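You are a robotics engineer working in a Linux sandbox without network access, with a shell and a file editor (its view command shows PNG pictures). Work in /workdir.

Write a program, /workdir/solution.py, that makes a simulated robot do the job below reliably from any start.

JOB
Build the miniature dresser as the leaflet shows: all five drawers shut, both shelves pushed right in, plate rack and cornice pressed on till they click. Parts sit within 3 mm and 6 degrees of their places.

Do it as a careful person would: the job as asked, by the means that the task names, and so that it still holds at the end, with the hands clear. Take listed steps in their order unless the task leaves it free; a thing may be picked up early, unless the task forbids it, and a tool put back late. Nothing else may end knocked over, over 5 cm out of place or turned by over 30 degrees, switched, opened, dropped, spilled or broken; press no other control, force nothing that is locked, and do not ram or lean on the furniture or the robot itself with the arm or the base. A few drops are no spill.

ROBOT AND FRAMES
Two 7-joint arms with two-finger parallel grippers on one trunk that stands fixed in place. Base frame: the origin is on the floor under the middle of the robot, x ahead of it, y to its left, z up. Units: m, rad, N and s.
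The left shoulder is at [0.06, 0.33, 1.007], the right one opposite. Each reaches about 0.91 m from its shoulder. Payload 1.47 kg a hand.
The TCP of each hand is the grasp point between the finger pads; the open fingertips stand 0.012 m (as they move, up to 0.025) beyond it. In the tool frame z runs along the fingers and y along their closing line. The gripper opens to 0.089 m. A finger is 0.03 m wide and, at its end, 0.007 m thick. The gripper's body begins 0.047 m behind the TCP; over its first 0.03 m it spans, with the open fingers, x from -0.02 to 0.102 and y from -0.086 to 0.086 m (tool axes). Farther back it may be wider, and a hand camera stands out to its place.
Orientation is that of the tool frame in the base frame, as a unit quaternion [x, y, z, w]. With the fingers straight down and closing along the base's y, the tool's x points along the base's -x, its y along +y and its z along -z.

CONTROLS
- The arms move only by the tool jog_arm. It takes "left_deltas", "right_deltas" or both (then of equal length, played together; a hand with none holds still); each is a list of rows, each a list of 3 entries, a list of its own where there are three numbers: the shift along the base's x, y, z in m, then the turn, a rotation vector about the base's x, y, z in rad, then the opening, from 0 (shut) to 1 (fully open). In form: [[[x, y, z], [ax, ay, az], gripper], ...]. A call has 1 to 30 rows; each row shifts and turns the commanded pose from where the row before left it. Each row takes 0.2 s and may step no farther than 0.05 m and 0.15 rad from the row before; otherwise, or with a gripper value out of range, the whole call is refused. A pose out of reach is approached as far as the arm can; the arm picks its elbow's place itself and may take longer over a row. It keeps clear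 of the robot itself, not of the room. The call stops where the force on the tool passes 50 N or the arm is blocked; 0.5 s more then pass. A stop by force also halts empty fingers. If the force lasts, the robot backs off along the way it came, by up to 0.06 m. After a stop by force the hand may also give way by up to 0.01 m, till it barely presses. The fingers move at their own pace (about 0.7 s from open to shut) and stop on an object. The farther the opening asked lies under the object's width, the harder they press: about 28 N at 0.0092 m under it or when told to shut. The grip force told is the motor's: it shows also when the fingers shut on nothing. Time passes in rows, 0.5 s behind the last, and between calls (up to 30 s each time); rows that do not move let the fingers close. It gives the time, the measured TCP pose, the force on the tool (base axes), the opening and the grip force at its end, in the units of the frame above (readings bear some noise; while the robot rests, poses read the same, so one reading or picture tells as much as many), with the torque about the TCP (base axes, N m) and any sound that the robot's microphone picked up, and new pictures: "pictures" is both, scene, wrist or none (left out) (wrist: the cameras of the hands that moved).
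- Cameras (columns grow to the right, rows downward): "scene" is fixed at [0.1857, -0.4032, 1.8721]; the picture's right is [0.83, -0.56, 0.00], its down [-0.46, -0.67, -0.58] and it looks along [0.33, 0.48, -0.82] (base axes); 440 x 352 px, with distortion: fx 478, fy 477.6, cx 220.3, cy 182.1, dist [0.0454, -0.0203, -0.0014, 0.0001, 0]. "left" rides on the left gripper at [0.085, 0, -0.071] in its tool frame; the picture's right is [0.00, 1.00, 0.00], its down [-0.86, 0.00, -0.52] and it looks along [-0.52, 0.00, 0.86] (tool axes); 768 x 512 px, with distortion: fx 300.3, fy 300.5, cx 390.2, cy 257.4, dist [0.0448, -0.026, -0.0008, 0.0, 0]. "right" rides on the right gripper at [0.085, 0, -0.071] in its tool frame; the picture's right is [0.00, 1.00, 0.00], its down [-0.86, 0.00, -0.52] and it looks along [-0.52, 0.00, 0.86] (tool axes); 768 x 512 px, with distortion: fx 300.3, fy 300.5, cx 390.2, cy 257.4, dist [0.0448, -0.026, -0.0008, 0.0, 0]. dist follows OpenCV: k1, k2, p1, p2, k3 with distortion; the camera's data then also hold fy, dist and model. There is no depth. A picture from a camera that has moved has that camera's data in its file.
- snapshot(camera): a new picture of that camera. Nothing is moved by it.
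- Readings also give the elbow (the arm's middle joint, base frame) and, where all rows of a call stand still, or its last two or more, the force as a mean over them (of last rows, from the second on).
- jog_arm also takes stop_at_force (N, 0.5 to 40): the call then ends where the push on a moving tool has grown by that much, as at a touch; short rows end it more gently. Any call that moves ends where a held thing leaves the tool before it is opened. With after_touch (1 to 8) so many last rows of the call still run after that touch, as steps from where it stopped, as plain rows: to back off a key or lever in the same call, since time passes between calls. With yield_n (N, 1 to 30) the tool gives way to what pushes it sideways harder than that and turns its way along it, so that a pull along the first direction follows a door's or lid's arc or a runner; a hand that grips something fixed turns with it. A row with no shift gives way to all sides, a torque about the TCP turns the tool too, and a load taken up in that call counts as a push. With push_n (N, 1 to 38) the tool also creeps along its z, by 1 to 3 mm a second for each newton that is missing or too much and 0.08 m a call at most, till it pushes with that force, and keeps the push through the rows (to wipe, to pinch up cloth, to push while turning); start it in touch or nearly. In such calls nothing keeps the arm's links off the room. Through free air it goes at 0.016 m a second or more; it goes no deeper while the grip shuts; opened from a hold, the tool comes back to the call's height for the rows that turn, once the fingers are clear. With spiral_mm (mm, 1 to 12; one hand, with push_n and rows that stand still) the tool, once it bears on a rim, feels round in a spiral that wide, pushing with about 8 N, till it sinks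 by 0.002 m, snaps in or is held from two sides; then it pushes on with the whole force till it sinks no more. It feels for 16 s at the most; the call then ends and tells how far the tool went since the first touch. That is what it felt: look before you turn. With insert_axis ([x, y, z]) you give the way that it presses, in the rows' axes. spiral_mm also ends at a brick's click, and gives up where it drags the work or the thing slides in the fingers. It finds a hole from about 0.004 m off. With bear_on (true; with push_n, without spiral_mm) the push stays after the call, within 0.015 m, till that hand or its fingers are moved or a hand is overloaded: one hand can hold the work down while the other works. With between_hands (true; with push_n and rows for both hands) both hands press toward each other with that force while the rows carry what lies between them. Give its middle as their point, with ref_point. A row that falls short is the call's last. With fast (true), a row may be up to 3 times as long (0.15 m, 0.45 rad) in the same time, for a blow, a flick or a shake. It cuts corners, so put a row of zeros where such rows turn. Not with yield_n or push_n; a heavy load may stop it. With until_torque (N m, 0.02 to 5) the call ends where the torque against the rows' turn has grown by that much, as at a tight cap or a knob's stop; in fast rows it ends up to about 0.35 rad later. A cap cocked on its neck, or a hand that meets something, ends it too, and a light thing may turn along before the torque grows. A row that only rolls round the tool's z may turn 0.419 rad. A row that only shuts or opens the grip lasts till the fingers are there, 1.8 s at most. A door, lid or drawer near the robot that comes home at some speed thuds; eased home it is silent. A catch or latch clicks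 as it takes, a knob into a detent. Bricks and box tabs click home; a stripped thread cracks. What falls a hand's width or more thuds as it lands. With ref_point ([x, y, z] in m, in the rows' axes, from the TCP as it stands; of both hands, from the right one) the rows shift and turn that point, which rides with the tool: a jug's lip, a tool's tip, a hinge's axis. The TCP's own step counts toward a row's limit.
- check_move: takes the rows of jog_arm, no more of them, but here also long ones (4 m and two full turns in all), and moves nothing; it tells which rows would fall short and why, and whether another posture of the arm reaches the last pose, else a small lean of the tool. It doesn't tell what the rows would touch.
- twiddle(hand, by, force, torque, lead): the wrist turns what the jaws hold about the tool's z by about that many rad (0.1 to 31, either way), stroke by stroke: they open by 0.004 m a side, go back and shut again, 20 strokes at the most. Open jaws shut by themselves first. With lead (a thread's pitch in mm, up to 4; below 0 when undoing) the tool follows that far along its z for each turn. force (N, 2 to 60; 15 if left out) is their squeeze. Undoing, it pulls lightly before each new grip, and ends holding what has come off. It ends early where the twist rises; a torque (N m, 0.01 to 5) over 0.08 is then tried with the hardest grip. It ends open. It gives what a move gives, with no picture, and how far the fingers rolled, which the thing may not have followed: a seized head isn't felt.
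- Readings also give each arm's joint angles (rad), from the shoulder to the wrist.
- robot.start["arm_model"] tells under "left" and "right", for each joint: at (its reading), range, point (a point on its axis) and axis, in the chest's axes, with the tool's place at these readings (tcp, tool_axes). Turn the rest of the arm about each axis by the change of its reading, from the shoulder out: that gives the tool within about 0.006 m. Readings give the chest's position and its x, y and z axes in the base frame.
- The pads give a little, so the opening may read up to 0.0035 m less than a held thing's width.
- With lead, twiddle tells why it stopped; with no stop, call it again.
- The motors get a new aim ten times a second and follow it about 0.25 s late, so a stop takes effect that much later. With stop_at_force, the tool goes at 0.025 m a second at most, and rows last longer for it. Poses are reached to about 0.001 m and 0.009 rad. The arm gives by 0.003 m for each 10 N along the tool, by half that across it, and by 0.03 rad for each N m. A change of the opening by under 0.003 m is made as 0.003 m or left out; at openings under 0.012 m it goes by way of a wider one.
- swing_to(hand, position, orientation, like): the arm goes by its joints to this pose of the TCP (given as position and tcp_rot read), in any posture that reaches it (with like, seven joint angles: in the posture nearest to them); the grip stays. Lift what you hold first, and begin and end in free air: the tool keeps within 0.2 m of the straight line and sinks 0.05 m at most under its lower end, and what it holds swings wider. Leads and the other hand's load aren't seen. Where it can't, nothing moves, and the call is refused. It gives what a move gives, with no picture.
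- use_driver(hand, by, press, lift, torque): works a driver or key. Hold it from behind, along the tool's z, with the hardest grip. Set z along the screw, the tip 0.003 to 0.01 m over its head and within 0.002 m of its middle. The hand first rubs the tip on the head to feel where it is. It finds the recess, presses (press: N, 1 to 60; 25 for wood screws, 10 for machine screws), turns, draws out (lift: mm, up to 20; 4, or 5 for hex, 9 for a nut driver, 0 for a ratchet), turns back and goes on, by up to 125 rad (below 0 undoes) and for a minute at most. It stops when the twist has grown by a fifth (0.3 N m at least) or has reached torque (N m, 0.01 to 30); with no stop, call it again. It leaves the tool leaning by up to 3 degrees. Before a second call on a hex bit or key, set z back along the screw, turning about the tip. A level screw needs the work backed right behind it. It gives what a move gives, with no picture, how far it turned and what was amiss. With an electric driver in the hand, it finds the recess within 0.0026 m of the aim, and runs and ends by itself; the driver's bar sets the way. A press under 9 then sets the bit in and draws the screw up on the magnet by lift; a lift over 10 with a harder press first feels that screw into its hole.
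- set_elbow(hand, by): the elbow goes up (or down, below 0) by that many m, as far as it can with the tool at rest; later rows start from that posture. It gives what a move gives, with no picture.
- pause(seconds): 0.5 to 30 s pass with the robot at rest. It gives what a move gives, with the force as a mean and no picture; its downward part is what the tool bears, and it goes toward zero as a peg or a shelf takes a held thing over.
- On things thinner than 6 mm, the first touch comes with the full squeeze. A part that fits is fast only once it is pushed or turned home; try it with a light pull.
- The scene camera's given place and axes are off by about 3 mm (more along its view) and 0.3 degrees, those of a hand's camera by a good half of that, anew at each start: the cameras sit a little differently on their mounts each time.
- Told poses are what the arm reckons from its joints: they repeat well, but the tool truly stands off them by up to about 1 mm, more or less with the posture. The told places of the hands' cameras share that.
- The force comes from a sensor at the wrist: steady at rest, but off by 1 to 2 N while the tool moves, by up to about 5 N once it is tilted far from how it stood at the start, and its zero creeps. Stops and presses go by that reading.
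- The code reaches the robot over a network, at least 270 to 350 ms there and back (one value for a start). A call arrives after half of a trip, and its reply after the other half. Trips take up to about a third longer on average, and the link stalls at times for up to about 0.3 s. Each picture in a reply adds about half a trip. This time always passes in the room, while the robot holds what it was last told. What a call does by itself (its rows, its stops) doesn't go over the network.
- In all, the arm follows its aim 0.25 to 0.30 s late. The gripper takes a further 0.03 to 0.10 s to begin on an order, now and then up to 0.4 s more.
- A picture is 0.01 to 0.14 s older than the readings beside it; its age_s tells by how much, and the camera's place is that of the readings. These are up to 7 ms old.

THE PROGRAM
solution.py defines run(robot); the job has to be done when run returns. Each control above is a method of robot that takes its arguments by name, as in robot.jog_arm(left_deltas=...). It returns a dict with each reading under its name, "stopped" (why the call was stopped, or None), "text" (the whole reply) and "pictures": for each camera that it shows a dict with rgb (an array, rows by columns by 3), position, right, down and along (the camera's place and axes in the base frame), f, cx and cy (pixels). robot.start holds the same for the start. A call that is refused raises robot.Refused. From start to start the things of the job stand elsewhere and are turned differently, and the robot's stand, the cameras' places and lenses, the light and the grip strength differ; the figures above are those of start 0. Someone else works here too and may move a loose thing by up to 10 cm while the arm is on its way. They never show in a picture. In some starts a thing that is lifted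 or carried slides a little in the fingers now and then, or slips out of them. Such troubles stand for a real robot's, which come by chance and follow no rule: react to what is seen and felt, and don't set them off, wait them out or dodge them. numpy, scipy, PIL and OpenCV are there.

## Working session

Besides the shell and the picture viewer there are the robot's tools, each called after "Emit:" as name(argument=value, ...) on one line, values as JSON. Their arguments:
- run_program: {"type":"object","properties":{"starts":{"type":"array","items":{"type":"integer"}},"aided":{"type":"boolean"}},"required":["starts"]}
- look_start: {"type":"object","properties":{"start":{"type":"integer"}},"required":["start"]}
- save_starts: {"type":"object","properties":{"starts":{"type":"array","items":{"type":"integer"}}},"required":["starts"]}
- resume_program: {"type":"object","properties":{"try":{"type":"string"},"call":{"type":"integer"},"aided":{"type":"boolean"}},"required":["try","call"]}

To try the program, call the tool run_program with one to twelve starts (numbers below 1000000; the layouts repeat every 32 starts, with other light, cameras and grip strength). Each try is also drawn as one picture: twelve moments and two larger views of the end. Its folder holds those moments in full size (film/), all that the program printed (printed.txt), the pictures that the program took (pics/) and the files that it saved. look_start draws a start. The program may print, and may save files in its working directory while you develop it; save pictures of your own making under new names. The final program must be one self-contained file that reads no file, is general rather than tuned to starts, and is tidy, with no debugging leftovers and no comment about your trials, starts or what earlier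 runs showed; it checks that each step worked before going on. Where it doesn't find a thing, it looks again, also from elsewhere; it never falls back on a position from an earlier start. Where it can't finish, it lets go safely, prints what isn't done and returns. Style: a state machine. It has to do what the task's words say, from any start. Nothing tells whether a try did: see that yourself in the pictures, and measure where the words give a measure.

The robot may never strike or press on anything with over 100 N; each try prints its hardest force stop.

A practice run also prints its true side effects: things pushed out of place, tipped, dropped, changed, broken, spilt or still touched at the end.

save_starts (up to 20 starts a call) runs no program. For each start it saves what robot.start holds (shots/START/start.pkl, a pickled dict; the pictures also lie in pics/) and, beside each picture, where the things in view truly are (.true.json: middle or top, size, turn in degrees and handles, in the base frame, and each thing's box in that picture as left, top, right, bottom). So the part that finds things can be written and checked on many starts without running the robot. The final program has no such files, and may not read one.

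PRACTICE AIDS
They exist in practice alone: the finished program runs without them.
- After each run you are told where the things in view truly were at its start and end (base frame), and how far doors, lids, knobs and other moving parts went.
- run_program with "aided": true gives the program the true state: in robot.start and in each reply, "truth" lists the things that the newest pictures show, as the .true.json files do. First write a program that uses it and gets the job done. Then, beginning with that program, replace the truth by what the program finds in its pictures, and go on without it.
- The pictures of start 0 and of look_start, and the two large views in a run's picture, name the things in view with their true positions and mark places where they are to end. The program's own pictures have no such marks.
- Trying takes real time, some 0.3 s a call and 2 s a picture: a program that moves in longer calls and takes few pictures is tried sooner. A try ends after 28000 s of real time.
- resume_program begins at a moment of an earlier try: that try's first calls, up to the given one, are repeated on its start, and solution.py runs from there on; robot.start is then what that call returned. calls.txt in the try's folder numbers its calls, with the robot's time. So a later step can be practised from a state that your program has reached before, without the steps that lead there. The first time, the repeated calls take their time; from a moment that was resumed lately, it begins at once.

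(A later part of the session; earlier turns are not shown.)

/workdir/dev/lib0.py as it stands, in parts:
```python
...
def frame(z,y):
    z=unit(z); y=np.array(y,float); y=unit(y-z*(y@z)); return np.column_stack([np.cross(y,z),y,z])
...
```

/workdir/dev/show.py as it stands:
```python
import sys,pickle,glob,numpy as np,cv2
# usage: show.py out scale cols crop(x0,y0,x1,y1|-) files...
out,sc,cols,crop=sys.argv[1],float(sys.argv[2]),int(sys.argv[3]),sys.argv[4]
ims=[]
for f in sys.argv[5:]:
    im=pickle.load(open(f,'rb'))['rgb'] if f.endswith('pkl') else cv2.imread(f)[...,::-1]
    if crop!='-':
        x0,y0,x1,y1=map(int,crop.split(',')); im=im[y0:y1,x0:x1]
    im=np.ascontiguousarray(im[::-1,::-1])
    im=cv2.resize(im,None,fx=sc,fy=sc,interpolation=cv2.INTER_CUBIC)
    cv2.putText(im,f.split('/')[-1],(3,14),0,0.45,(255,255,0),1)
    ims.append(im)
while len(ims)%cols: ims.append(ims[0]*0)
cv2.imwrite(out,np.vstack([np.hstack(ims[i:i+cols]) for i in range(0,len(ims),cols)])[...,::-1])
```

Emit:
run_program(starts=[19], aided=true)

```text
start 19: the program ran to its end; ended at 72 s after 54 calls; force stops 0; side effects: none; picture: runs/005_start19/film.png
truly, at the start (base frame, m): dresser base middle [0.521, 0.025, 0.765], turned -83.0 degrees; small dresser drawer middle [0.715, 0.366, 0.738], turned -18.0 degrees; small dresser drawer middle [0.637, 0.234, 0.738], turned 125.0 degrees; small dresser drawer middle [0.624, 0.161, 0.738], turned 88.0 degrees; wide dresser drawer middle [0.544, 0.244, 0.743], turned 121.0 degrees; wide dresser drawer middle [0.541, 0.153, 0.743], turned 24.0 degrees; dresser shelf middle [0.612, -0.166, 0.748], turned -88.0 degrees; dresser shelf middle [0.659, -0.165, 0.748], turned -90.0 degrees; plate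 rack middle [0.697, 0.033, 0.744], turned 116.0 degrees; dresser cornice middle [0.523, -0.207, 0.739], turned 67.0 degrees
truly, at the end (base frame, m): dresser base middle [0.521, 0.025, 0.765], turned -83.0 degrees; small dresser drawer middle [0.715, 0.366, 0.738], turned -18.0 degrees; small dresser drawer middle [0.637, 0.234, 0.738], turned 125.0 degrees; small dresser drawer middle [0.624, 0.161, 0.738], turned 88.0 degrees; wide dresser drawer middle [0.544, 0.244, 0.743], turned 121.0 degrees; wide dresser drawer middle [0.541, 0.153, 0.743], turned 24.0 degrees; dresser shelf middle [0.612, -0.166, 0.748], turned -88.0 degrees; dresser shelf middle [0.659, -0.165, 0.748], turned -90.0 degrees; plate rack middle [0.697, 0.033, 0.744], turned 116.0 degrees; dresser cornice middle [0.523, -0.207, 0.739], turned 67.0 degrees; dresser leaflet middle [0.879, 0.116, 0.863], turned -90.0 degrees; eared end slat middle [0.626, -0.319, 0.744], turned -90.0 degrees; eared end slat middle [0.626, -0.355, 0.744], turned -90.0 degrees; eared end slat middle [0.626, -0.391, 0.744], turned -90.0 degrees; eared end slat middle [0.74, -0.319, 0.744], turned -90.0 degrees; eared end slat middle [0.74, -0.355, 0.744], turned -90.0 degrees
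truly, parts that move: door turns from 0 (shut) to 100 (open) degrees: 0 at the start, 0 to 0 on the way, 0 at the end; door lever turns from 0 (shut) to 40 (open) degrees: -0 at the start, -0 to -0 on the way, -0 at the end
base 7 45 [0.507 0.023 0.855]
base 7 20 [0.471 0.019 0.84 ]
short right [0.471 0.019 0.84 ] 0.0021 0.002
base 7 3 [0.461 0.018 0.822]
base 30 8 [ 0.465 -0.007  0.828]
base -10 8 [0.457 0.036 0.828]
base 7 45 [0.486 0.021 0.876]
top 7 80 [0.571 0.031 0.868]
rack 0 80 [0.739 0.033 0.862]
short right [0.739 0.033 0.862] 0.0899 0.066
rack 25 65 [0.718 0.043 0.842]
rack 25 45 [0.68  0.025 0.851]
rack 60 45 [0.688 0.017 0.851]
short right [0.688 0.017 0.851] 0.0017 0.071
short right [0.686 0.017 0.95 ] 0.046 0.012
shelf 20 60 [ 0.635 -0.165  0.873]
shelf 0 80 [ 0.688 -0.165  0.806]
shelf 0 40 [ 0.63  -0.165  0.833]
shelf 45 35 [ 0.615 -0.185  0.843]
shelf 90 35 [ 0.635 -0.194  0.843]
short right [ 0.635 -0.194  0.843] 0.0192 0.696
short right [ 0.617 -0.186  0.944] 0.0774 0.004
corn 0 50 [ 0.501 -0.207  0.862]
corn 0 5 [ 0.465 -0.207  0.798]
corn 30 5 [ 0.464 -0.241  0.799]
short right [ 0.464 -0.241  0.799] 0.0208 0.327
drw 0 60 [0.519 0.2   0.908]
drw 0 80 [0.599 0.2   0.788]
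drw 0 40 [0.556 0.2   0.812]
drw 0 10 [0.522 0.24  0.799]
drw 0 80 [0.689 0.2   0.788]
```

```bash
cd /workdir; ls runs/005_start19; python3 dev/show.py dev/v/a.png 1.25 2 90,0,690,330 runs/005_start19/p00[1-6]*.pkl;  python3 dev/show.py dev/v/b.png 1.25 2 90,0,690,330 runs/005_start19/p00[7-9]*.pkl runs/005_start19/p01[0-2]*.pkl
```

```text
calls.txt
film
film.png
p001_base.pkl
p002_base.pkl
p003_base.pkl
p004_base.pkl
p005_base.pkl
p006_base.pkl
p007_top.pkl
p008_rack.pkl
p009_rack.pkl
p010_rack.pkl
p011_rack.pkl
p012_shelf.pkl
p013_shelf.pkl
p014_shelf.pkl
p015_shelf.pkl
p016_shelf.pkl
p017_corn.pkl
p018_corn.pkl
p019_corn.pkl
p020_drw.pkl
p021_drw.pkl
p022_drw.pkl
p023_drw.pkl
p024_drw.pkl
pics
printed.txt
solution.py
```

View /workdir/dev/v/a.png

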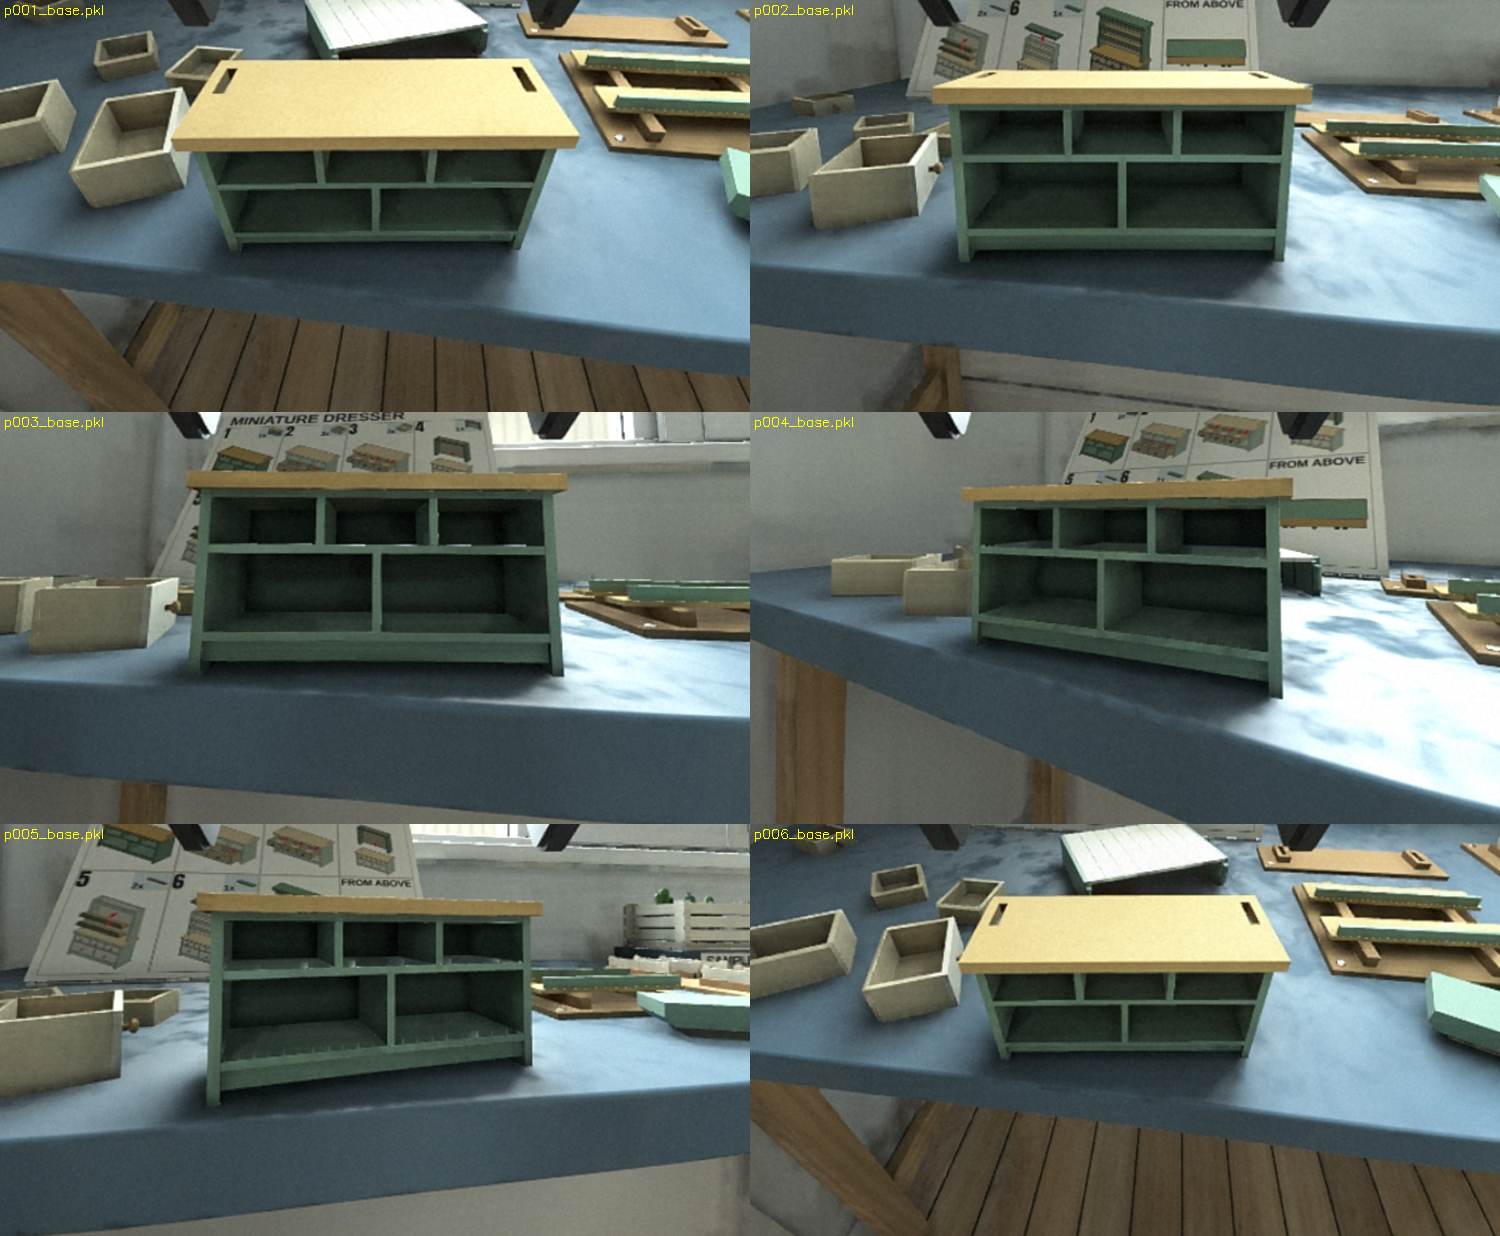

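View /workdir/dev/v/b.png

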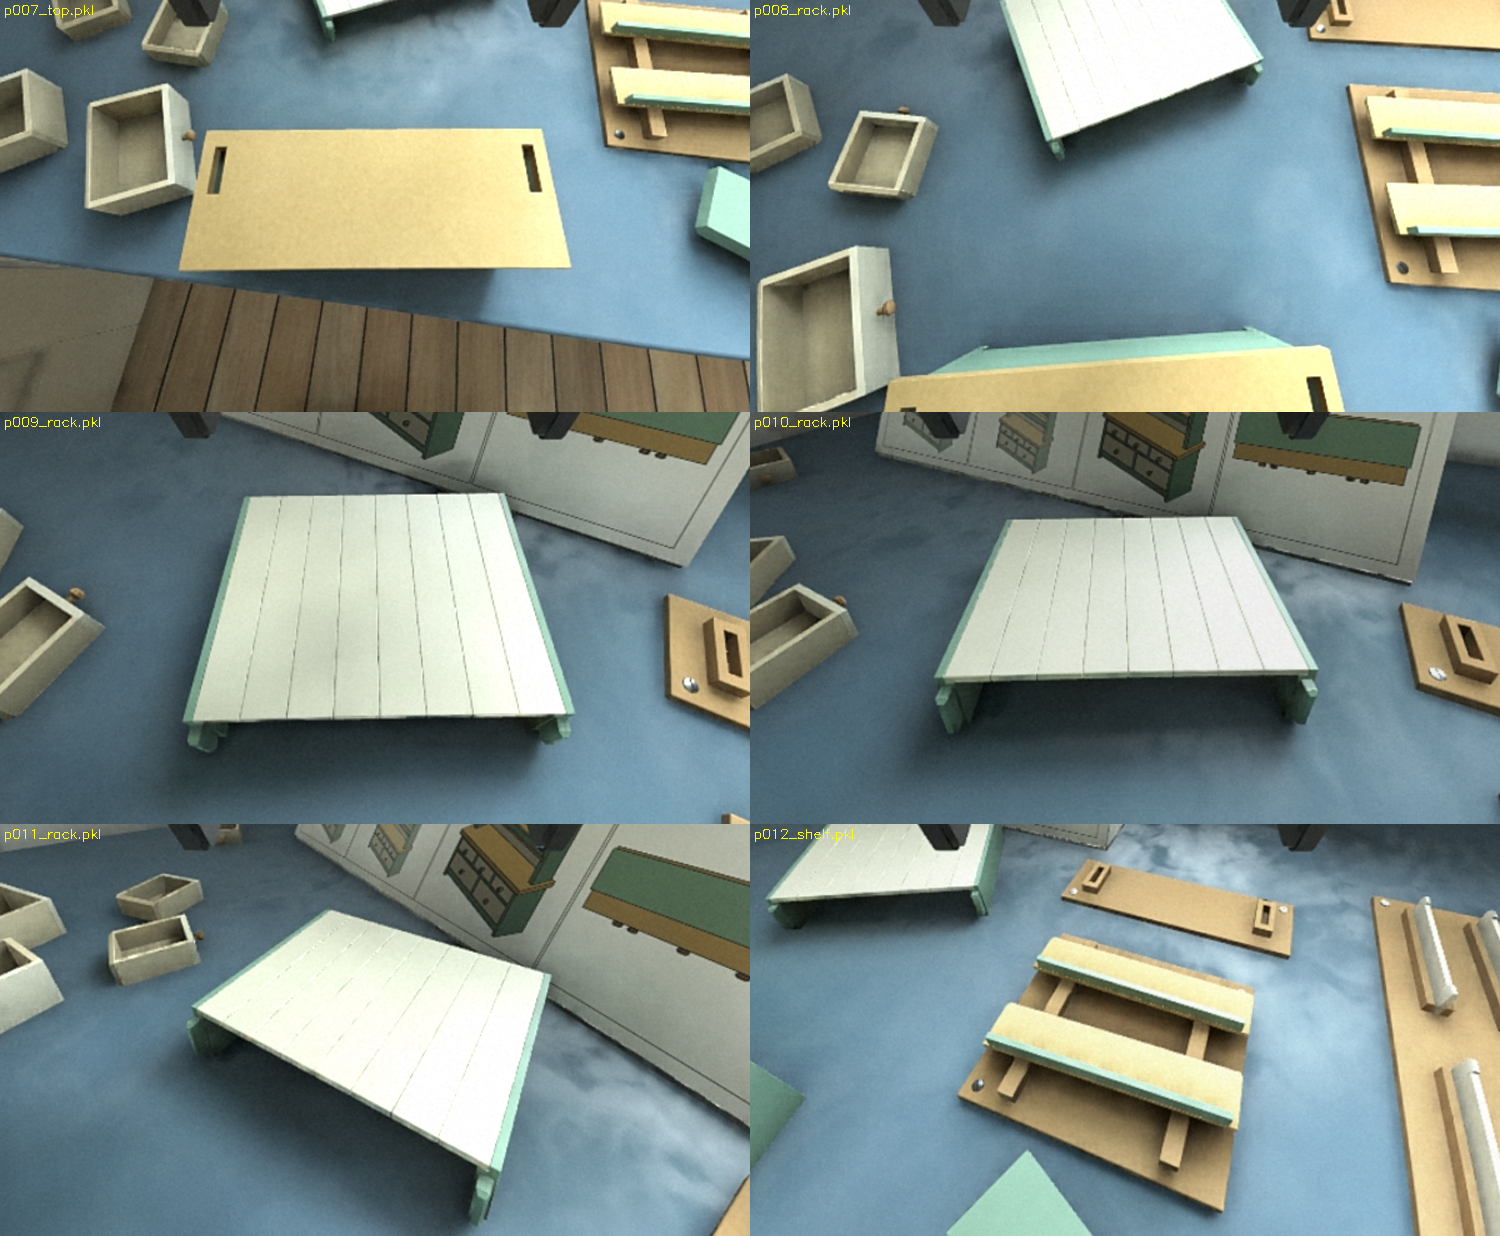

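```bash
cd /workdir; python3 dev/show.py dev/v/a.png 1.25 2 90,0,690,330 runs/005_start19/p01[3-9]*.pkl;  python3 dev/show.py dev/v/b.png 1.25 2 90,0,690,330 runs/005_start19/p02[1-4]*.pkl
```

```text
(no output)
```

View /workdir/dev/v/a.png

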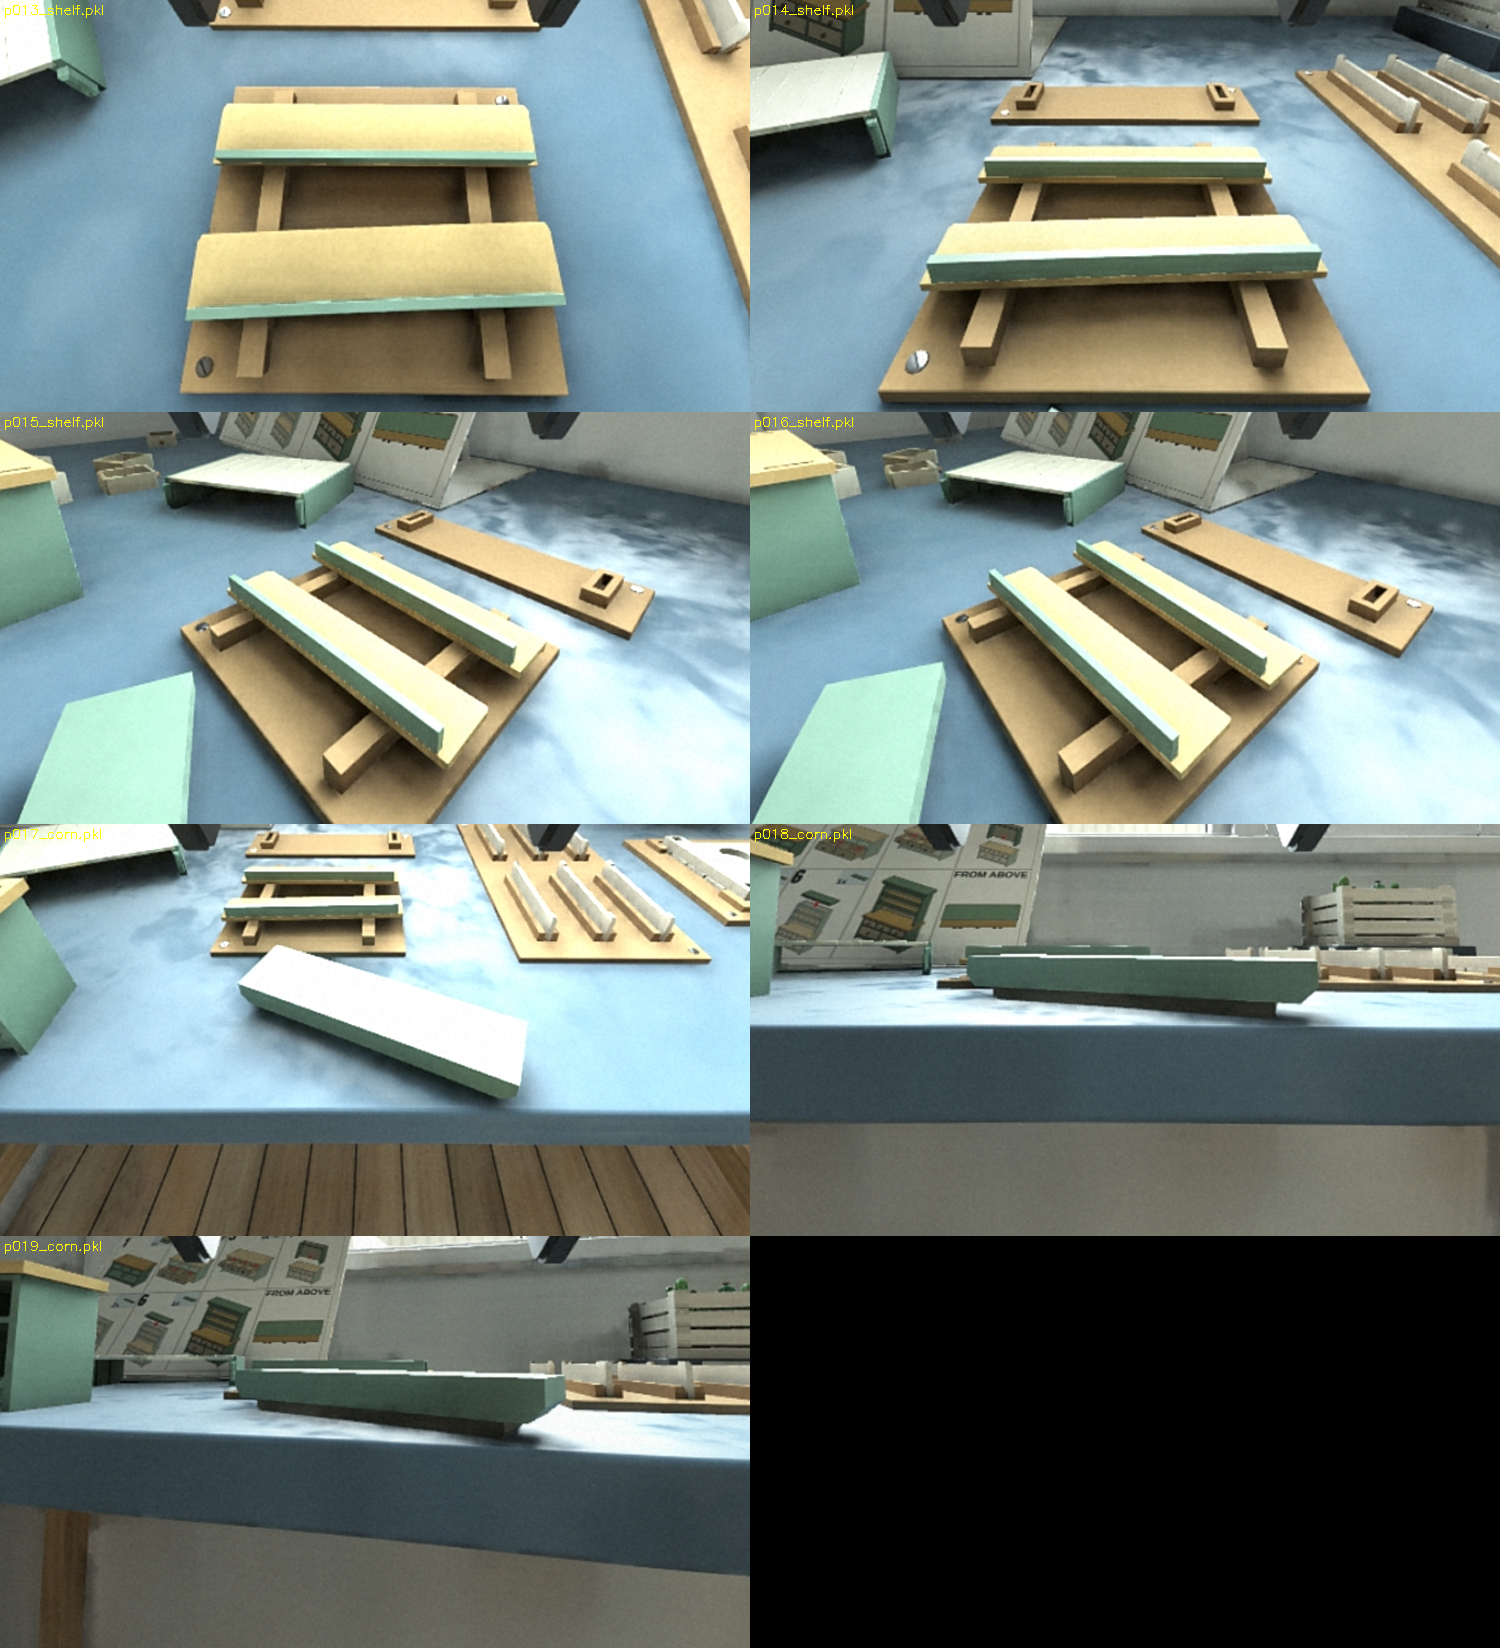

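View /workdir/dev/v/b.png

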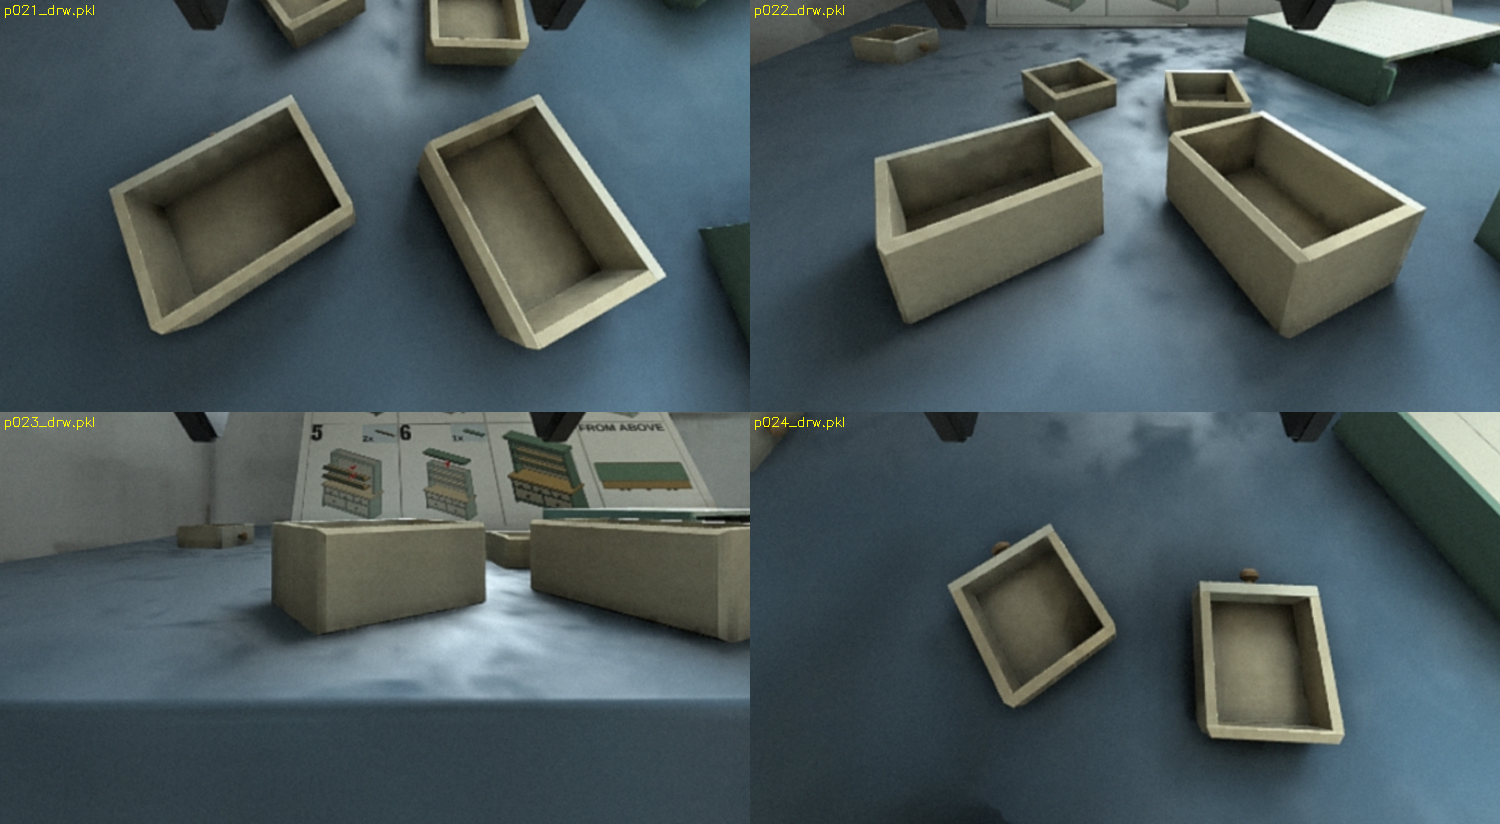

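```bash
cd /workdir; cat > dev/rect.py <<'E'
import sys,pickle,numpy as np,cv2
def proj(pic,P):
    R=np.array([pic['right'],pic['down'],pic['along']]); q=(P-pic['position'])@R.T
    x=q[...,0]/q[...,2]; y=q[...,1]/q[...,2]; k1,k2,p1,p2,k3=pic['dist']; r2=x*x+y*y
    s=1+k1*r2+k2*r2*r2+k3*r2**3
    return np.stack([pic['f']*(x*s+2*p1*x*y+p2*(r2+2*x*x))+pic['cx'],pic['fy']*(y*s+p1*(r2+2*y*y)+2*p2*x*y)+pic['cy']],-1)
def rect(pic,o,u,v,ur,vr,s=8,gain=1.0):
    U,V=np.meshgrid(np.arange(ur[0]*s,ur[1]*s)/s,np.arange(vr[1]*s,vr[0]*s,-1)/s)
    P=np.array(o)+(U[...,None]*np.array(u)+V[...,None]*np.array(v))/1000
    m=proj(pic,P).astype(np.float32)
    im=cv2.remap(pic['rgb'],m[...,0],m[...,1],cv2.INTER_CUBIC)
    im=np.clip(255*(im/255.)**(1/gain),0,255).astype(np.uint8)
    for a in range(int(np.ceil(ur[0]/5)*5),ur[1],5):
        x=int((a-ur[0])*s); cv2.line(im,(x,0),(x,10),(255,255,0),1)
        if a%10==0: cv2.putText(im,str(a),(x-8,22),0,0.4,(255,255,0),1)
    for a in range(int(np.ceil(vr[0]/5)*5),vr[1],5):
        y=int((vr[1]-a)*s); cv2.line(im,(0,y),(10,y),(255,255,0),1)
        if a%10==0: cv2.putText(im,str(a),(12,y+4),0,0.4,(255,255,0),1)
    return im
if __name__=='__main__':
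    L=lambda n:pickle.load(open(f'runs/005_start19/{n}.pkl','rb'))
    a=np.radians(-83); ex=np.array([np.cos(a),np.sin(a),0]); ey=np.array([-np.sin(a),np.cos(a),0]); ez=np.array([0,0,1.])
    c=np.array([0.521,0.025,0.73])
    A=rect(L('p003_base'),c-ey*0.0225,ex,ez,(-76,76),(-5,76),gain=1.6)
    B=rect(L('p007_top'),c+ez*0.07,ex,ey,(-76,76),(-32,32))
    cv2.imwrite('dev/v/a.png',np.vstack([A,B])[...,::-1])
    print(L('p003_base')['truth'].__class__, L('p003_base').keys())
E
python3 dev/rect.py
```

```text
<class 'list'> dict_keys(['position', 'right', 'down', 'along', 'f', 'cx', 'cy', 'fy', 'dist', 'model', 'age_s', 'rgb', 'truth', 'state'])
```

View /workdir/dev/v/a.png

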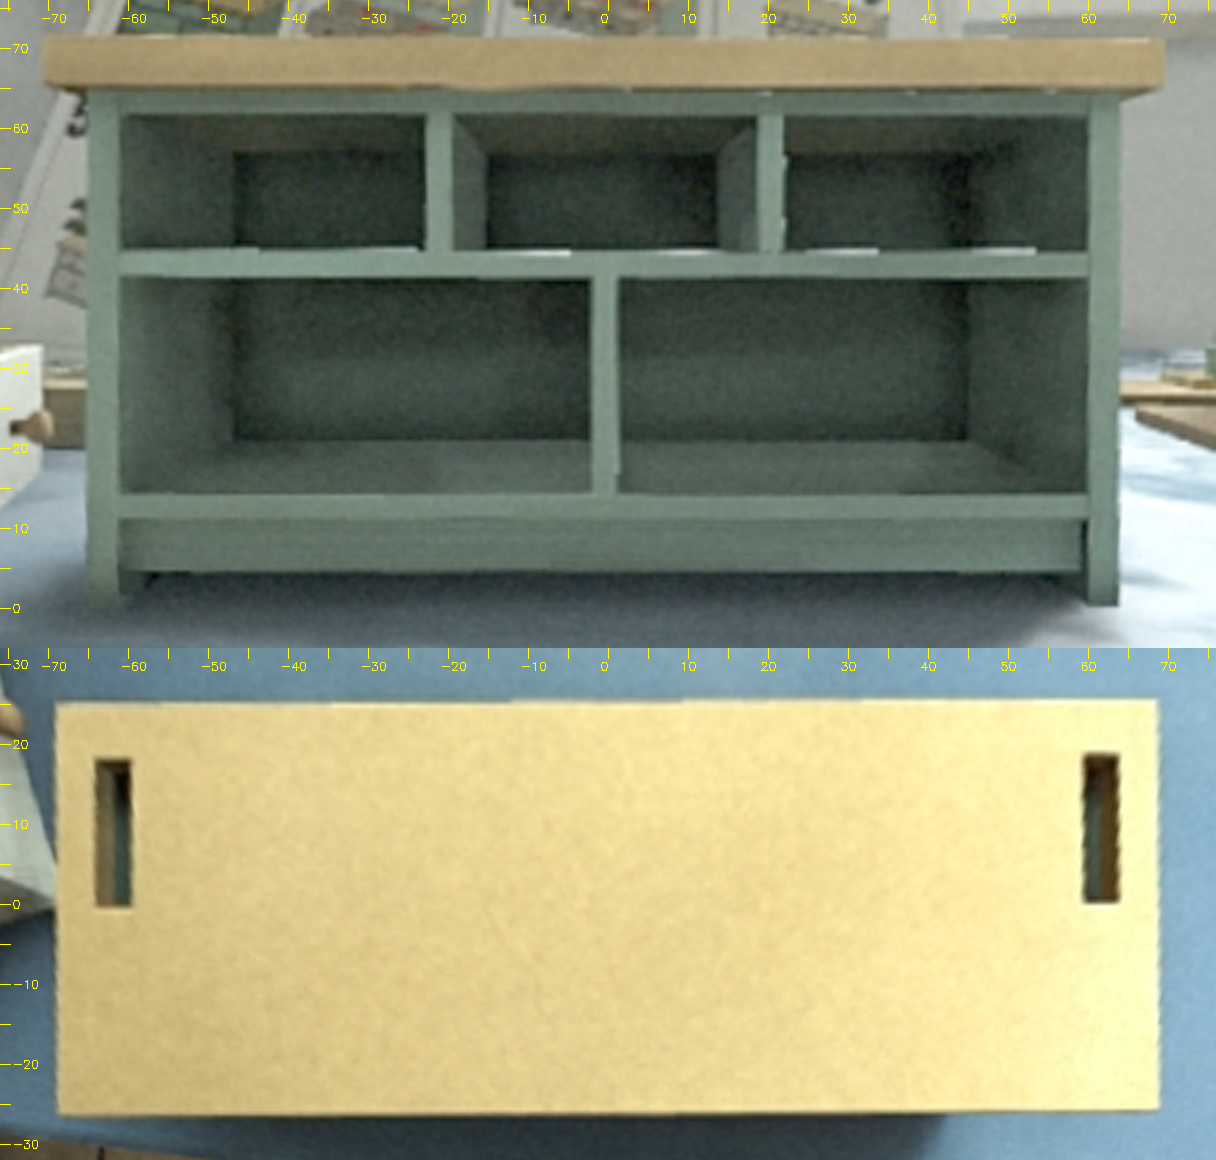

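```bash
mkdir -p /workdir/src; cd /workdir; cat > src/10_math.py <<'E'
import itertools

import cv2
import numpy as np
from scipy.spatial import ConvexHull, cKDTree
from scipy.spatial.transform import Rotation

MM = 0.001
DEG = np.pi / 180
EX, EY, EZ = np.eye(3)


# ---------------------------------------------------------------- poses (4 x 4)

def unit(v):
    v = np.asarray(v, float)
    return v / np.linalg.norm(v)


def pose(p=(0, 0, 0), R=None):
    T = np.eye(4)
    T[:3, 3] = p
    if R is not None:
        T[:3, :3] = R
    return T


def shift(x=0.0, y=0.0, z=0.0):
    return pose((x, y, z))


def turn(vector):
    return pose(R=cv2.Rodrigues(np.asarray(vector, float))[0])


def inv(T):
    return pose(-T[:3, :3].T @ T[:3, 3], T[:3, :3].T)


def apply(T, points):
    return np.asarray(points) @ T[:3, :3].T + T[:3, 3]


def rotvec(R):
    return Rotation.from_matrix(R[:3, :3]).as_rotvec()


def upright(x, y, z, yaw):
    return shift(x, y, z) @ turn(EZ * yaw)


def heading(v):
    return np.arctan2(v[1], v[0])


def level(angle):
    return np.array([np.cos(angle), np.sin(angle), 0.0])


def wrap(angle):
    return (angle + np.pi) % (2 * np.pi) - np.pi


def axes(z, y):
    """The rotation with this z axis whose y axis is nearest to the given one."""
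    z = unit(z)
    y = unit(np.asarray(y, float) - z * np.dot(y, z))
    return np.column_stack([np.cross(y, z), y, z])


def moved(T, by):
    return pose(by) @ T


def turned_about(T, point, vector):
    return pose(point) @ turn(vector) @ pose(-np.asarray(point)) @ T


def gap(A, B):
    """The distance and the angle between two poses."""
    return np.linalg.norm(A[:3, 3] - B[:3, 3]), np.linalg.norm(rotvec(A[:3, :3] @ B[:3, :3].T))


def blend(A, B, s):
    R = turn(rotvec(B[:3, :3] @ A[:3, :3].T) * s)[:3, :3] @ A[:3, :3]
    return pose(A[:3, 3] + s * (B[:3, 3] - A[:3, 3]), R)


def nudge(T, step):
    """T shifted and turned in its own axes by the six numbers of step."""
    return T @ pose(step[:3], turn(step[3:])[:3, :3])


def offset(A, B):
    """The step with which nudge takes A to B."""
    D = inv(A) @ B
    return np.concatenate([D[:3, 3], rotvec(D)])


E
cat > src/20_shape.py <<'E'
# ---------------------------------------------------------------- shapes

def box(x0, x1, y0, y1, z0, z1):
    return np.array(list(itertools.product((x0, x1), (y0, y1), (z0, z1))), float)


def hull(*point_sets):
    return np.vstack(point_sets)


def mirrored(points):
    return points * (-1, 1, 1)


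def facets(points):
    """The planes of a convex solid and its edges, as pairs of point numbers."""
    planes = []
    for plane in ConvexHull(points).equations:
        if not any(np.allclose(plane, other, atol=1e-7) for other in planes):
            planes.append(plane)
    planes = np.array(planes)
    on = np.abs(points @ planes[:, :3].T + planes[:, 3]) < 1e-7
    corners = np.flatnonzero(on.sum(1) >= 3)
    return planes, [(a, b) for a, b in itertools.combinations(corners, 2)
                    if (on[a] & on[b]).sum() >= 2 and np.abs(points[a] - points[b]).max() > 1e-7]


class Shape:
    """A union of coloured convex solids (given in mm), with points along the edges that show."""

    def __init__(self, solids, spacing=2.0):
        self.solids = [points * MM for points, _ in solids]
        self.colours = [colour for _, colour in solids]
        found = [facets(points) for points in self.solids]
        self.planes = np.zeros((len(found), max(len(p) for p, _ in found), 4))
        self.planes[..., 3] = -1
        rows, spots = [], []
        for k, (planes, edges) in enumerate(found):
            self.planes[k, :len(planes)] = planes
            for a, b in edges:
                A, B = self.solids[k][a], self.solids[k][b]
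                count = max(1, round(np.linalg.norm(B - A) / (spacing * MM)))
                for s in (np.arange(count) + 0.5) / count:
                    rows.append([*(A + s * (B - A)), *unit(B - A)])
                    spots.append((k, a, b, s))
        rows = np.array(rows)
        keep = self.true_edges(rows[:, :3], rows[:, 3:])
        self.points, self.dirs = rows[keep, :3], rows[keep, 3:]
        self.spots = [spot for spot, k in zip(spots, keep) if k]
        corners = np.vstack(self.solids)
        self.low, self.high = corners.min(0), corners.max(0)
        self.centre, self.half = (self.low + self.high) / 2, (self.high - self.low) / 2

    def depth_inside(self, points):
        """How deep each point lies in each solid; below zero outside."""
        return -(points @ self.planes[..., :3].reshape(-1, 3).T + self.planes[..., 3].ravel()).reshape(
            len(points), *self.planes.shape[:2]).max(2)

    def true_edges(self, points, dirs):
        """Keeps outer corners and changes of colour; drops seams and buried edges."""
        u = np.cross(dirs, unit((0.31, 0.57, 0.76)))
        u /= np.linalg.norm(u, axis=1, keepdims=True)
        v = np.cross(dirs, u)
        numbers = np.unique(self.colours, return_inverse=True)[1] + 1
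        ring = np.zeros((len(points), 36), int)
        for i, a in enumerate(np.arange(36) * 10 * DEG):
            inside = self.depth_inside(points + 0.05 * MM * (np.cos(a) * u + np.sin(a) * v)) > -1e-9
            ring[:, i] = np.where(inside.any(1), numbers[inside.argmax(1)], 0)
        empty = ring == 0
        rim = np.where(~empty & (np.roll(empty, 1, 1) | np.roll(empty, -1, 1)), ring, 0)
        two_colours = rim.max(1) != np.where(rim > 0, rim, 99).min(1)
        keep = (empty.sum(1) > 19) | (two_colours & (empty.sum(1) > 4))
        for i, j in sorted(cKDTree(points).query_pairs(0.9 * MM)):
            same_line = np.linalg.norm(np.cross(points[i] - points[j], dirs[i])) < 1e-6
            if keep[i] and same_line and abs(dirs[i] @ dirs[j]) > 0.999:
                keep[j] = False
        return keep

    def spans(self, origins, rays, shrink=0.0):
        """Where rays enter and leave each solid, in units of their length."""
        normals = self.planes[..., :3].reshape(-1, 3).T
        shape = (len(rays), *self.planes.shape[:2])
        speed = (rays @ normals).reshape(shape)
        height = (np.atleast_2d(origins) @ normals + self.planes[..., 3].ravel() + shrink).reshape(-1, *shape[1:])
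        speed = np.where(np.abs(speed) < 1e-12, 1e-12, speed)
        t = -height / speed
        return np.where(speed < 0, t, -np.inf).max(2), np.where(speed > 0, t, np.inf).min(2)

    def hides(self, eye, points, shrink=0.04 * MM):
        """Which points this shape hides from the eye, all in the shape's own frame."""
        enter, leave = self.spans(eye, points - eye, shrink)
        return ((enter < leave) & (enter < 1) & (leave > 0)).any(1)

    def first_hit(self, eye, rays):
        """The number of the solid that each ray meets first (-1 for none), and how far along."""
        enter, leave = self.spans(eye, rays)
        enter = np.where((enter < leave) & (enter > 0), enter, np.inf)
        return np.where(np.isfinite(enter.min(1)), enter.argmin(1), -1), enter.min(1)


E
cat > dev/meas.py <<'E'
# bundle adjustment of part dimensions (development only)
import pickle,glob,sys
for f in ['10_math','20_shape']: exec(open(f'/workdir/src/{f}.py').read())
from scipy.optimize import least_squares
def load(f):
    p=pickle.load(open(f,'rb')); p['T']=pose(p['position'],Rotation.from_matrix(np.column_stack([p['right'],p['down'],p['along']])).as_matrix())
    p['im']=cv2.GaussianBlur(p['rgb'].astype(np.float32),(0,0),0.6); p['name']=f; return p
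def projc(pic,q):
    x=q[...,0]/q[...,2]; y=q[...,1]/q[...,2]; k1,k2,p1,p2,k3=pic['dist']; r2=x*x+y*y
    s=1+k1*r2+k2*r2*r2+k3*r2**3
    return np.stack([pic['f']*(x*s+2*p1*x*y+p2*(r2+2*x*x))+pic['cx'],pic['fy']*(y*s+p1*(r2+2*y*y)+2*p2*x*y)+pic['cy']],-1)
def measure(pic,C,shape,T,R,others=()):
    M=inv(C)@T; q=apply(M,shape.points); uv=projc(pic,q)
    ok=(q[:,2]>0.02)&(np.hypot(q[:,0],q[:,1])<1.4*q[:,2])&(uv[:,0]>8)&(uv[:,0]<760)&(uv[:,1]>8)&(uv[:,1]<(pic.get('vmax',305)))
    ok&=~shape.hides(inv(M)[:3,3],shape.points)
    for s2,T2 in others: ok&=~s2.hides((inv(T2)@C)[:3,3],apply(inv(T2)@T,shape.points))
    i=np.flatnonzero(ok); uv=uv[i]
    if len(i)==0: return i,uv,uv,np.zeros(0)
    t=projc(pic,apply(M,shape.points[i]+shape.dirs[i]*1e-4))-uv; L=np.linalg.norm(t,axis=1,keepdims=True); t/=L; n=t[:,::-1]*[-1,1]
    s=np.arange(-R-1.5,R+1.51,0.5)
    prof=0
    for a in(-1.5,0,1.5):
        g=(uv[:,None]+n[:,None]*s[:,None]+t[:,None]*a).astype(np.float32)
        prof=prof+cv2.remap(pic['im'],g[...,0],g[...,1],cv2.INTER_CUBIC)/3
    g=np.linalg.norm(prof[:,2:]-prof[:,:-2],axis=2); s=s[1:-1]
    pk=(g[:,1:-1]>=g[:,2:])&(g[:,1:-1]>g[:,:-2])
    sc=np.where(pk,np.minimum(g[:,1:-1],25)*np.exp(-0.5*(s[1:-1]/(0.6*R))**2),0); k=sc.argmax(1)+1; r=np.arange(len(i))
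    a,b,c=g[r,k-1],g[r,k],g[r,k+1]; d=s[k]+0.25*(a-c)/np.minimum(a-2*b+c,-1e-6)
    w=np.clip((b-3)/12,0,1)*(sc.max(1)>0)
    # crowded
    crowd=np.zeros(len(i),bool)
    for a_,b_ in cKDTree(uv).query_pairs(4.0):
        dn=abs((uv[a_]-uv[b_])@n[a_])
        if 0.3<dn<2.6 and abs(t[a_]@t[b_])>0.95: crowd[a_]=crowd[b_]=True
    w=w*np.where(crowd,0.15,1)*(L[:,0]*20>1.0)
    return i,uv+n*np.clip(d,-R-1,R+1)[:,None],n,w
def pts_of(shape,solids):
    sp=shape.spots; return np.array([solids[k][0][a]*(1-s)+solids[k][0][b]*s for k,a,b,s in sp])*MM
def ba(objs,pics,par,free,radii=(6,4,3,2,2),camfix=None,pp=0.0004,verbose=True):
    """objs: list of dict(build,T,views,dof); pics: list; one camera offset per pic['cam']"""
    par=dict(par); cams=sorted({p['cam'] for p in pics}); cam={c:np.zeros(6) for c in cams} if camfix is None else dict(camfix)
    per=np.zeros((len(pics),6))
    for R in radii:
        shapes=[Shape(o['build'](par)) for o in objs]
        obs=[]
        for oi,(o,sh) in enumerate(zip(objs,shapes)):
            for v in o['views']:
                C=nudge(nudge(pics[v]['T'],cam[pics[v]['cam']]),per[v])
                oth=[(s2,o2['T']) for o2,s2 in zip(objs,shapes) if o2 is not o and v in o2.get('hides',o2['views'])]
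                obs.append((oi,v)+measure(pics[v],C,sh,o['T'],R,oth))
        P0=[sh.points for sh in shapes]; dP=[]
        for o,sh in zip(objs,shapes):
            dP.append(np.array([(pts_of(sh,o['build']({**par,f:par[f]+0.01}))-sh.points)/0.01 for f in free]).reshape(len(free),len(sh.points),3))
        nf,no,nc=len(free),len(objs),len(cams)
        def unpack(x): return x[:nf],x[nf:nf+6*no].reshape(-1,6)*[MM,MM,MM,.01,.01,.01],x[nf+6*no:nf+6*no+6*nc].reshape(-1,6)*[MM,MM,MM,.01,.01,.01],x[nf+6*no+6*nc:].reshape(-1,6)*[MM,MM,MM,.01,.01,.01]
        def res(x,raw=False):
            dp,do,dc,dv=unpack(x); out=[]
            P=[P0[k]+np.tensordot(dp,dP[k],1) for k in range(no)]
            Cs=[inv(nudge(nudge(p['T'],cam[p['cam']]+dc[cams.index(p['cam'])]),per[v]+dv[v])) for v,p in enumerate(pics)]
            Ts=[nudge(o['T'],do[k]) for k,o in enumerate(objs)]
            for oi,v,i,m,n,w in obs:
                r=((projc(pics[v],apply(Cs[v]@Ts[oi],P[oi][i]))-m)*n).sum(1)
                out.append(r[w>0.5] if raw else np.sqrt(w)*r/np.sqrt(1+np.abs(r)/(R/5)))
            if raw: return np.concatenate(out)
            out.append(dp*0.3)
            for k,o in enumerate(objs):
                if o.get('flat',True): out.append((Ts[k][:3,2]-o['T'][:3,2])/1e-4)
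                if 'z' in o: out.append([(Ts[k][2,3]-o['z'])/0.0002])
            for k,c in enumerate(cams): out.append((cam[c]+dc[k])/np.array([.002]*3+[.003]*3)*1.5)
            out.append(((per+dv)/np.array([pp]*3+[pp*2.5]*3)).ravel()*1.5)
            return np.concatenate(out)
        x=least_squares(res,np.zeros(nf+6*no+6*nc+6*len(pics)),max_nfev=6,diff_step=None).x
        r=res(x,True); dp,do,dc,dv=unpack(x)
        for f,d in zip(free,dp): par[f]+=d
        for k,o in enumerate(objs): o['T']=nudge(o['T'],do[k])
        for k,c in enumerate(cams): cam[c]=cam[c]+dc[k]
        per=per+dv
        if verbose: print(R,len(r),'mad',np.round(1.48*np.median(np.abs(r)),3))
    print({f:round(float(par[f]),2) for f in free})
    for c in cams: print(c,np.round(cam[c]*1000,2))
    for o in objs: print(np.round(o['T'][:3,3],4),round(heading(o['T'][:3,0])/DEG,2))
    print('per-view rms',np.round(per.std(0)*1000,2))
    for v,p in enumerate(pics): p['C']=nudge(nudge(p['T'],cam[p['cam']]),per[v])
    return par,cam
def overlay(pic,items,sc=3,C=None,pad=15,size=None):
    C=pic.get('C',pic['T']) if C is None else C; U=[]
    for sh,T in items:
        M=inv(C)@T; ok=~sh.hides(inv(M)[:3,3],sh.points); U.append(projc(pic,apply(M,sh.points[ok])))
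    U=np.vstack(U); lo=np.clip(U.min(0)-pad,0,[760,500]).astype(int); hi=np.clip(U.max(0)+pad,8,[768,512]).astype(int)
    if size: sc=min(size[0]/(hi[0]-lo[0]),size[1]/(hi[1]-lo[1]))
    im=cv2.resize(pic['rgb'][lo[1]:hi[1],lo[0]:hi[0]],None,fx=sc,fy=sc,interpolation=cv2.INTER_CUBIC)
    for u in (U-lo+0.5)*sc-0.5: cv2.circle(im,(int(u[0]*16),int(u[1]*16)),14,(255,0,0),-1,cv2.LINE_AA,4)
    im=np.ascontiguousarray(im[::-1,::-1])
    if size:
        o=np.zeros((size[1],size[0],3),np.uint8); o[:im.shape[0],:im.shape[1]]=im[:size[1],:size[0]]; im=o
    return im
def sheet(ims,cols,out='/workdir/dev/v/a.png'):
    ims=list(ims)
    while len(ims)%cols: ims.append(ims[0]*0)
    cv2.imwrite(out,np.vstack([np.hstack(ims[i:i+cols]) for i in range(0,len(ims),cols)])[...,::-1])
E
cat > dev/m_base.py <<'E'
exec(open('/workdir/dev/meas.py').read())
def base(p):
    g=p; G,Y='green','yellow'
    f,b=g['f'],g['b']; z0=g['tz']; H=g['H']; W=g['TW']
    s=[(box(-g['sx0'],g['sx0'],g['tf'],g['tb'],z0,H),Y)]
    half=[(box(g['sx0'],g['sx1'],g['tf'],g['sy0'],z0,H),Y),(box(g['sx0'],g['sx1'],g['sy1'],g['tb'],z0,H),Y),(box(g['sx1'],W,g['tf'],g['tb'],z0,H),Y),
          (box(g['xi'],g['xo'],f,b,0,z0),G),(box(g['d0'],g['d1'],f,b-3,g['z4'],g['z5']),G)]
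    s+=half+[(mirrored(a),c) for a,c in half]
    xi=g['xi']
    s+=[(box(-xi,xi,f,b-3,g['z1'],g['z2']),G),(box(-xi,xi,f,b-3,g['z3'],g['z4']),G),(box(-xi,xi,f,f+4,g['z5'],z0),G),(box(-g['c'],g['c'],f,b-3,g['z2'],g['z3']),G),
        (box(-xi,xi,b-3,b,g['zb'],z0),G),(box(-xi,xi,g['kf'],g['kf']+3,g['kz'],g['z1']),G)]
    return s
par=dict(f=-22.5,b=23.5,tz=64,H=70,TW=68,tf=-25.5,tb=25.5,sx0=59.3,sx1=63.7,sy0=0.5,sy1=18.9,xi=60,xo=64,d0=19,d1=22,z1=11,z2=14,z3=41,z4=44,z5=61,c=1.5,zb=4,kf=-20.5,kz=4)
if __name__=='__main__':
    fs=sorted(glob.glob('runs/005_start19/p*.pkl')); pics=[load(fs[i]) for i in [0,1,2,3,4,5,6,7,14,17,18]]
    for p in pics: p['cam']='right'
    o=dict(build=base,T=upright(0.521,0.025,0.73,-83*DEG),views=range(len(pics)),z=0.73)
    par,cam=ba([o],pics,par,[k for k in par if k not in('tb',)])
    sh=Shape(base(par))
    sheet([overlay(pics[i],[(sh,o['T'])],size=(760,400)) for i in (0,3,7,8)],2)
E
time python3 dev/m_base.py
```

```text
6 5725 mad 0.26
4 5554 mad 0.215
3 5531 mad 0.204
2 5501 mad 0.198
2 5502 mad 0.196
{'f': -22.69, 'b': 23.54, 'tz': 64.38, 'H': 70.3, 'TW': 68.31, 'tf': -25.6, 'sx0': 58.96, 'sx1': 63.46, 'sy0': 0.11, 'sy1': 18.66, 'xi': 60.25, 'xo': 64.21, 'd0': 19.06, 'd1': 22.16, 'z1': 11.16, 'z2': 14.09, 'z3': 41.15, 'z4': 44.23, 'z5': 61.25, 'c': 1.55, 'zb': 10.82, 'kf': -20.82, 'kz': 4.07}
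right [ 0.21 -0.16  0.64 -1.25  0.91 -1.42]
[0.5208 0.0256 0.7304] -82.62
per-view rms [0.16 0.17 0.15 0.21 0.17 0.24]
real	0m16.026s
user	0m23.750s
sys	0m0.451s
```

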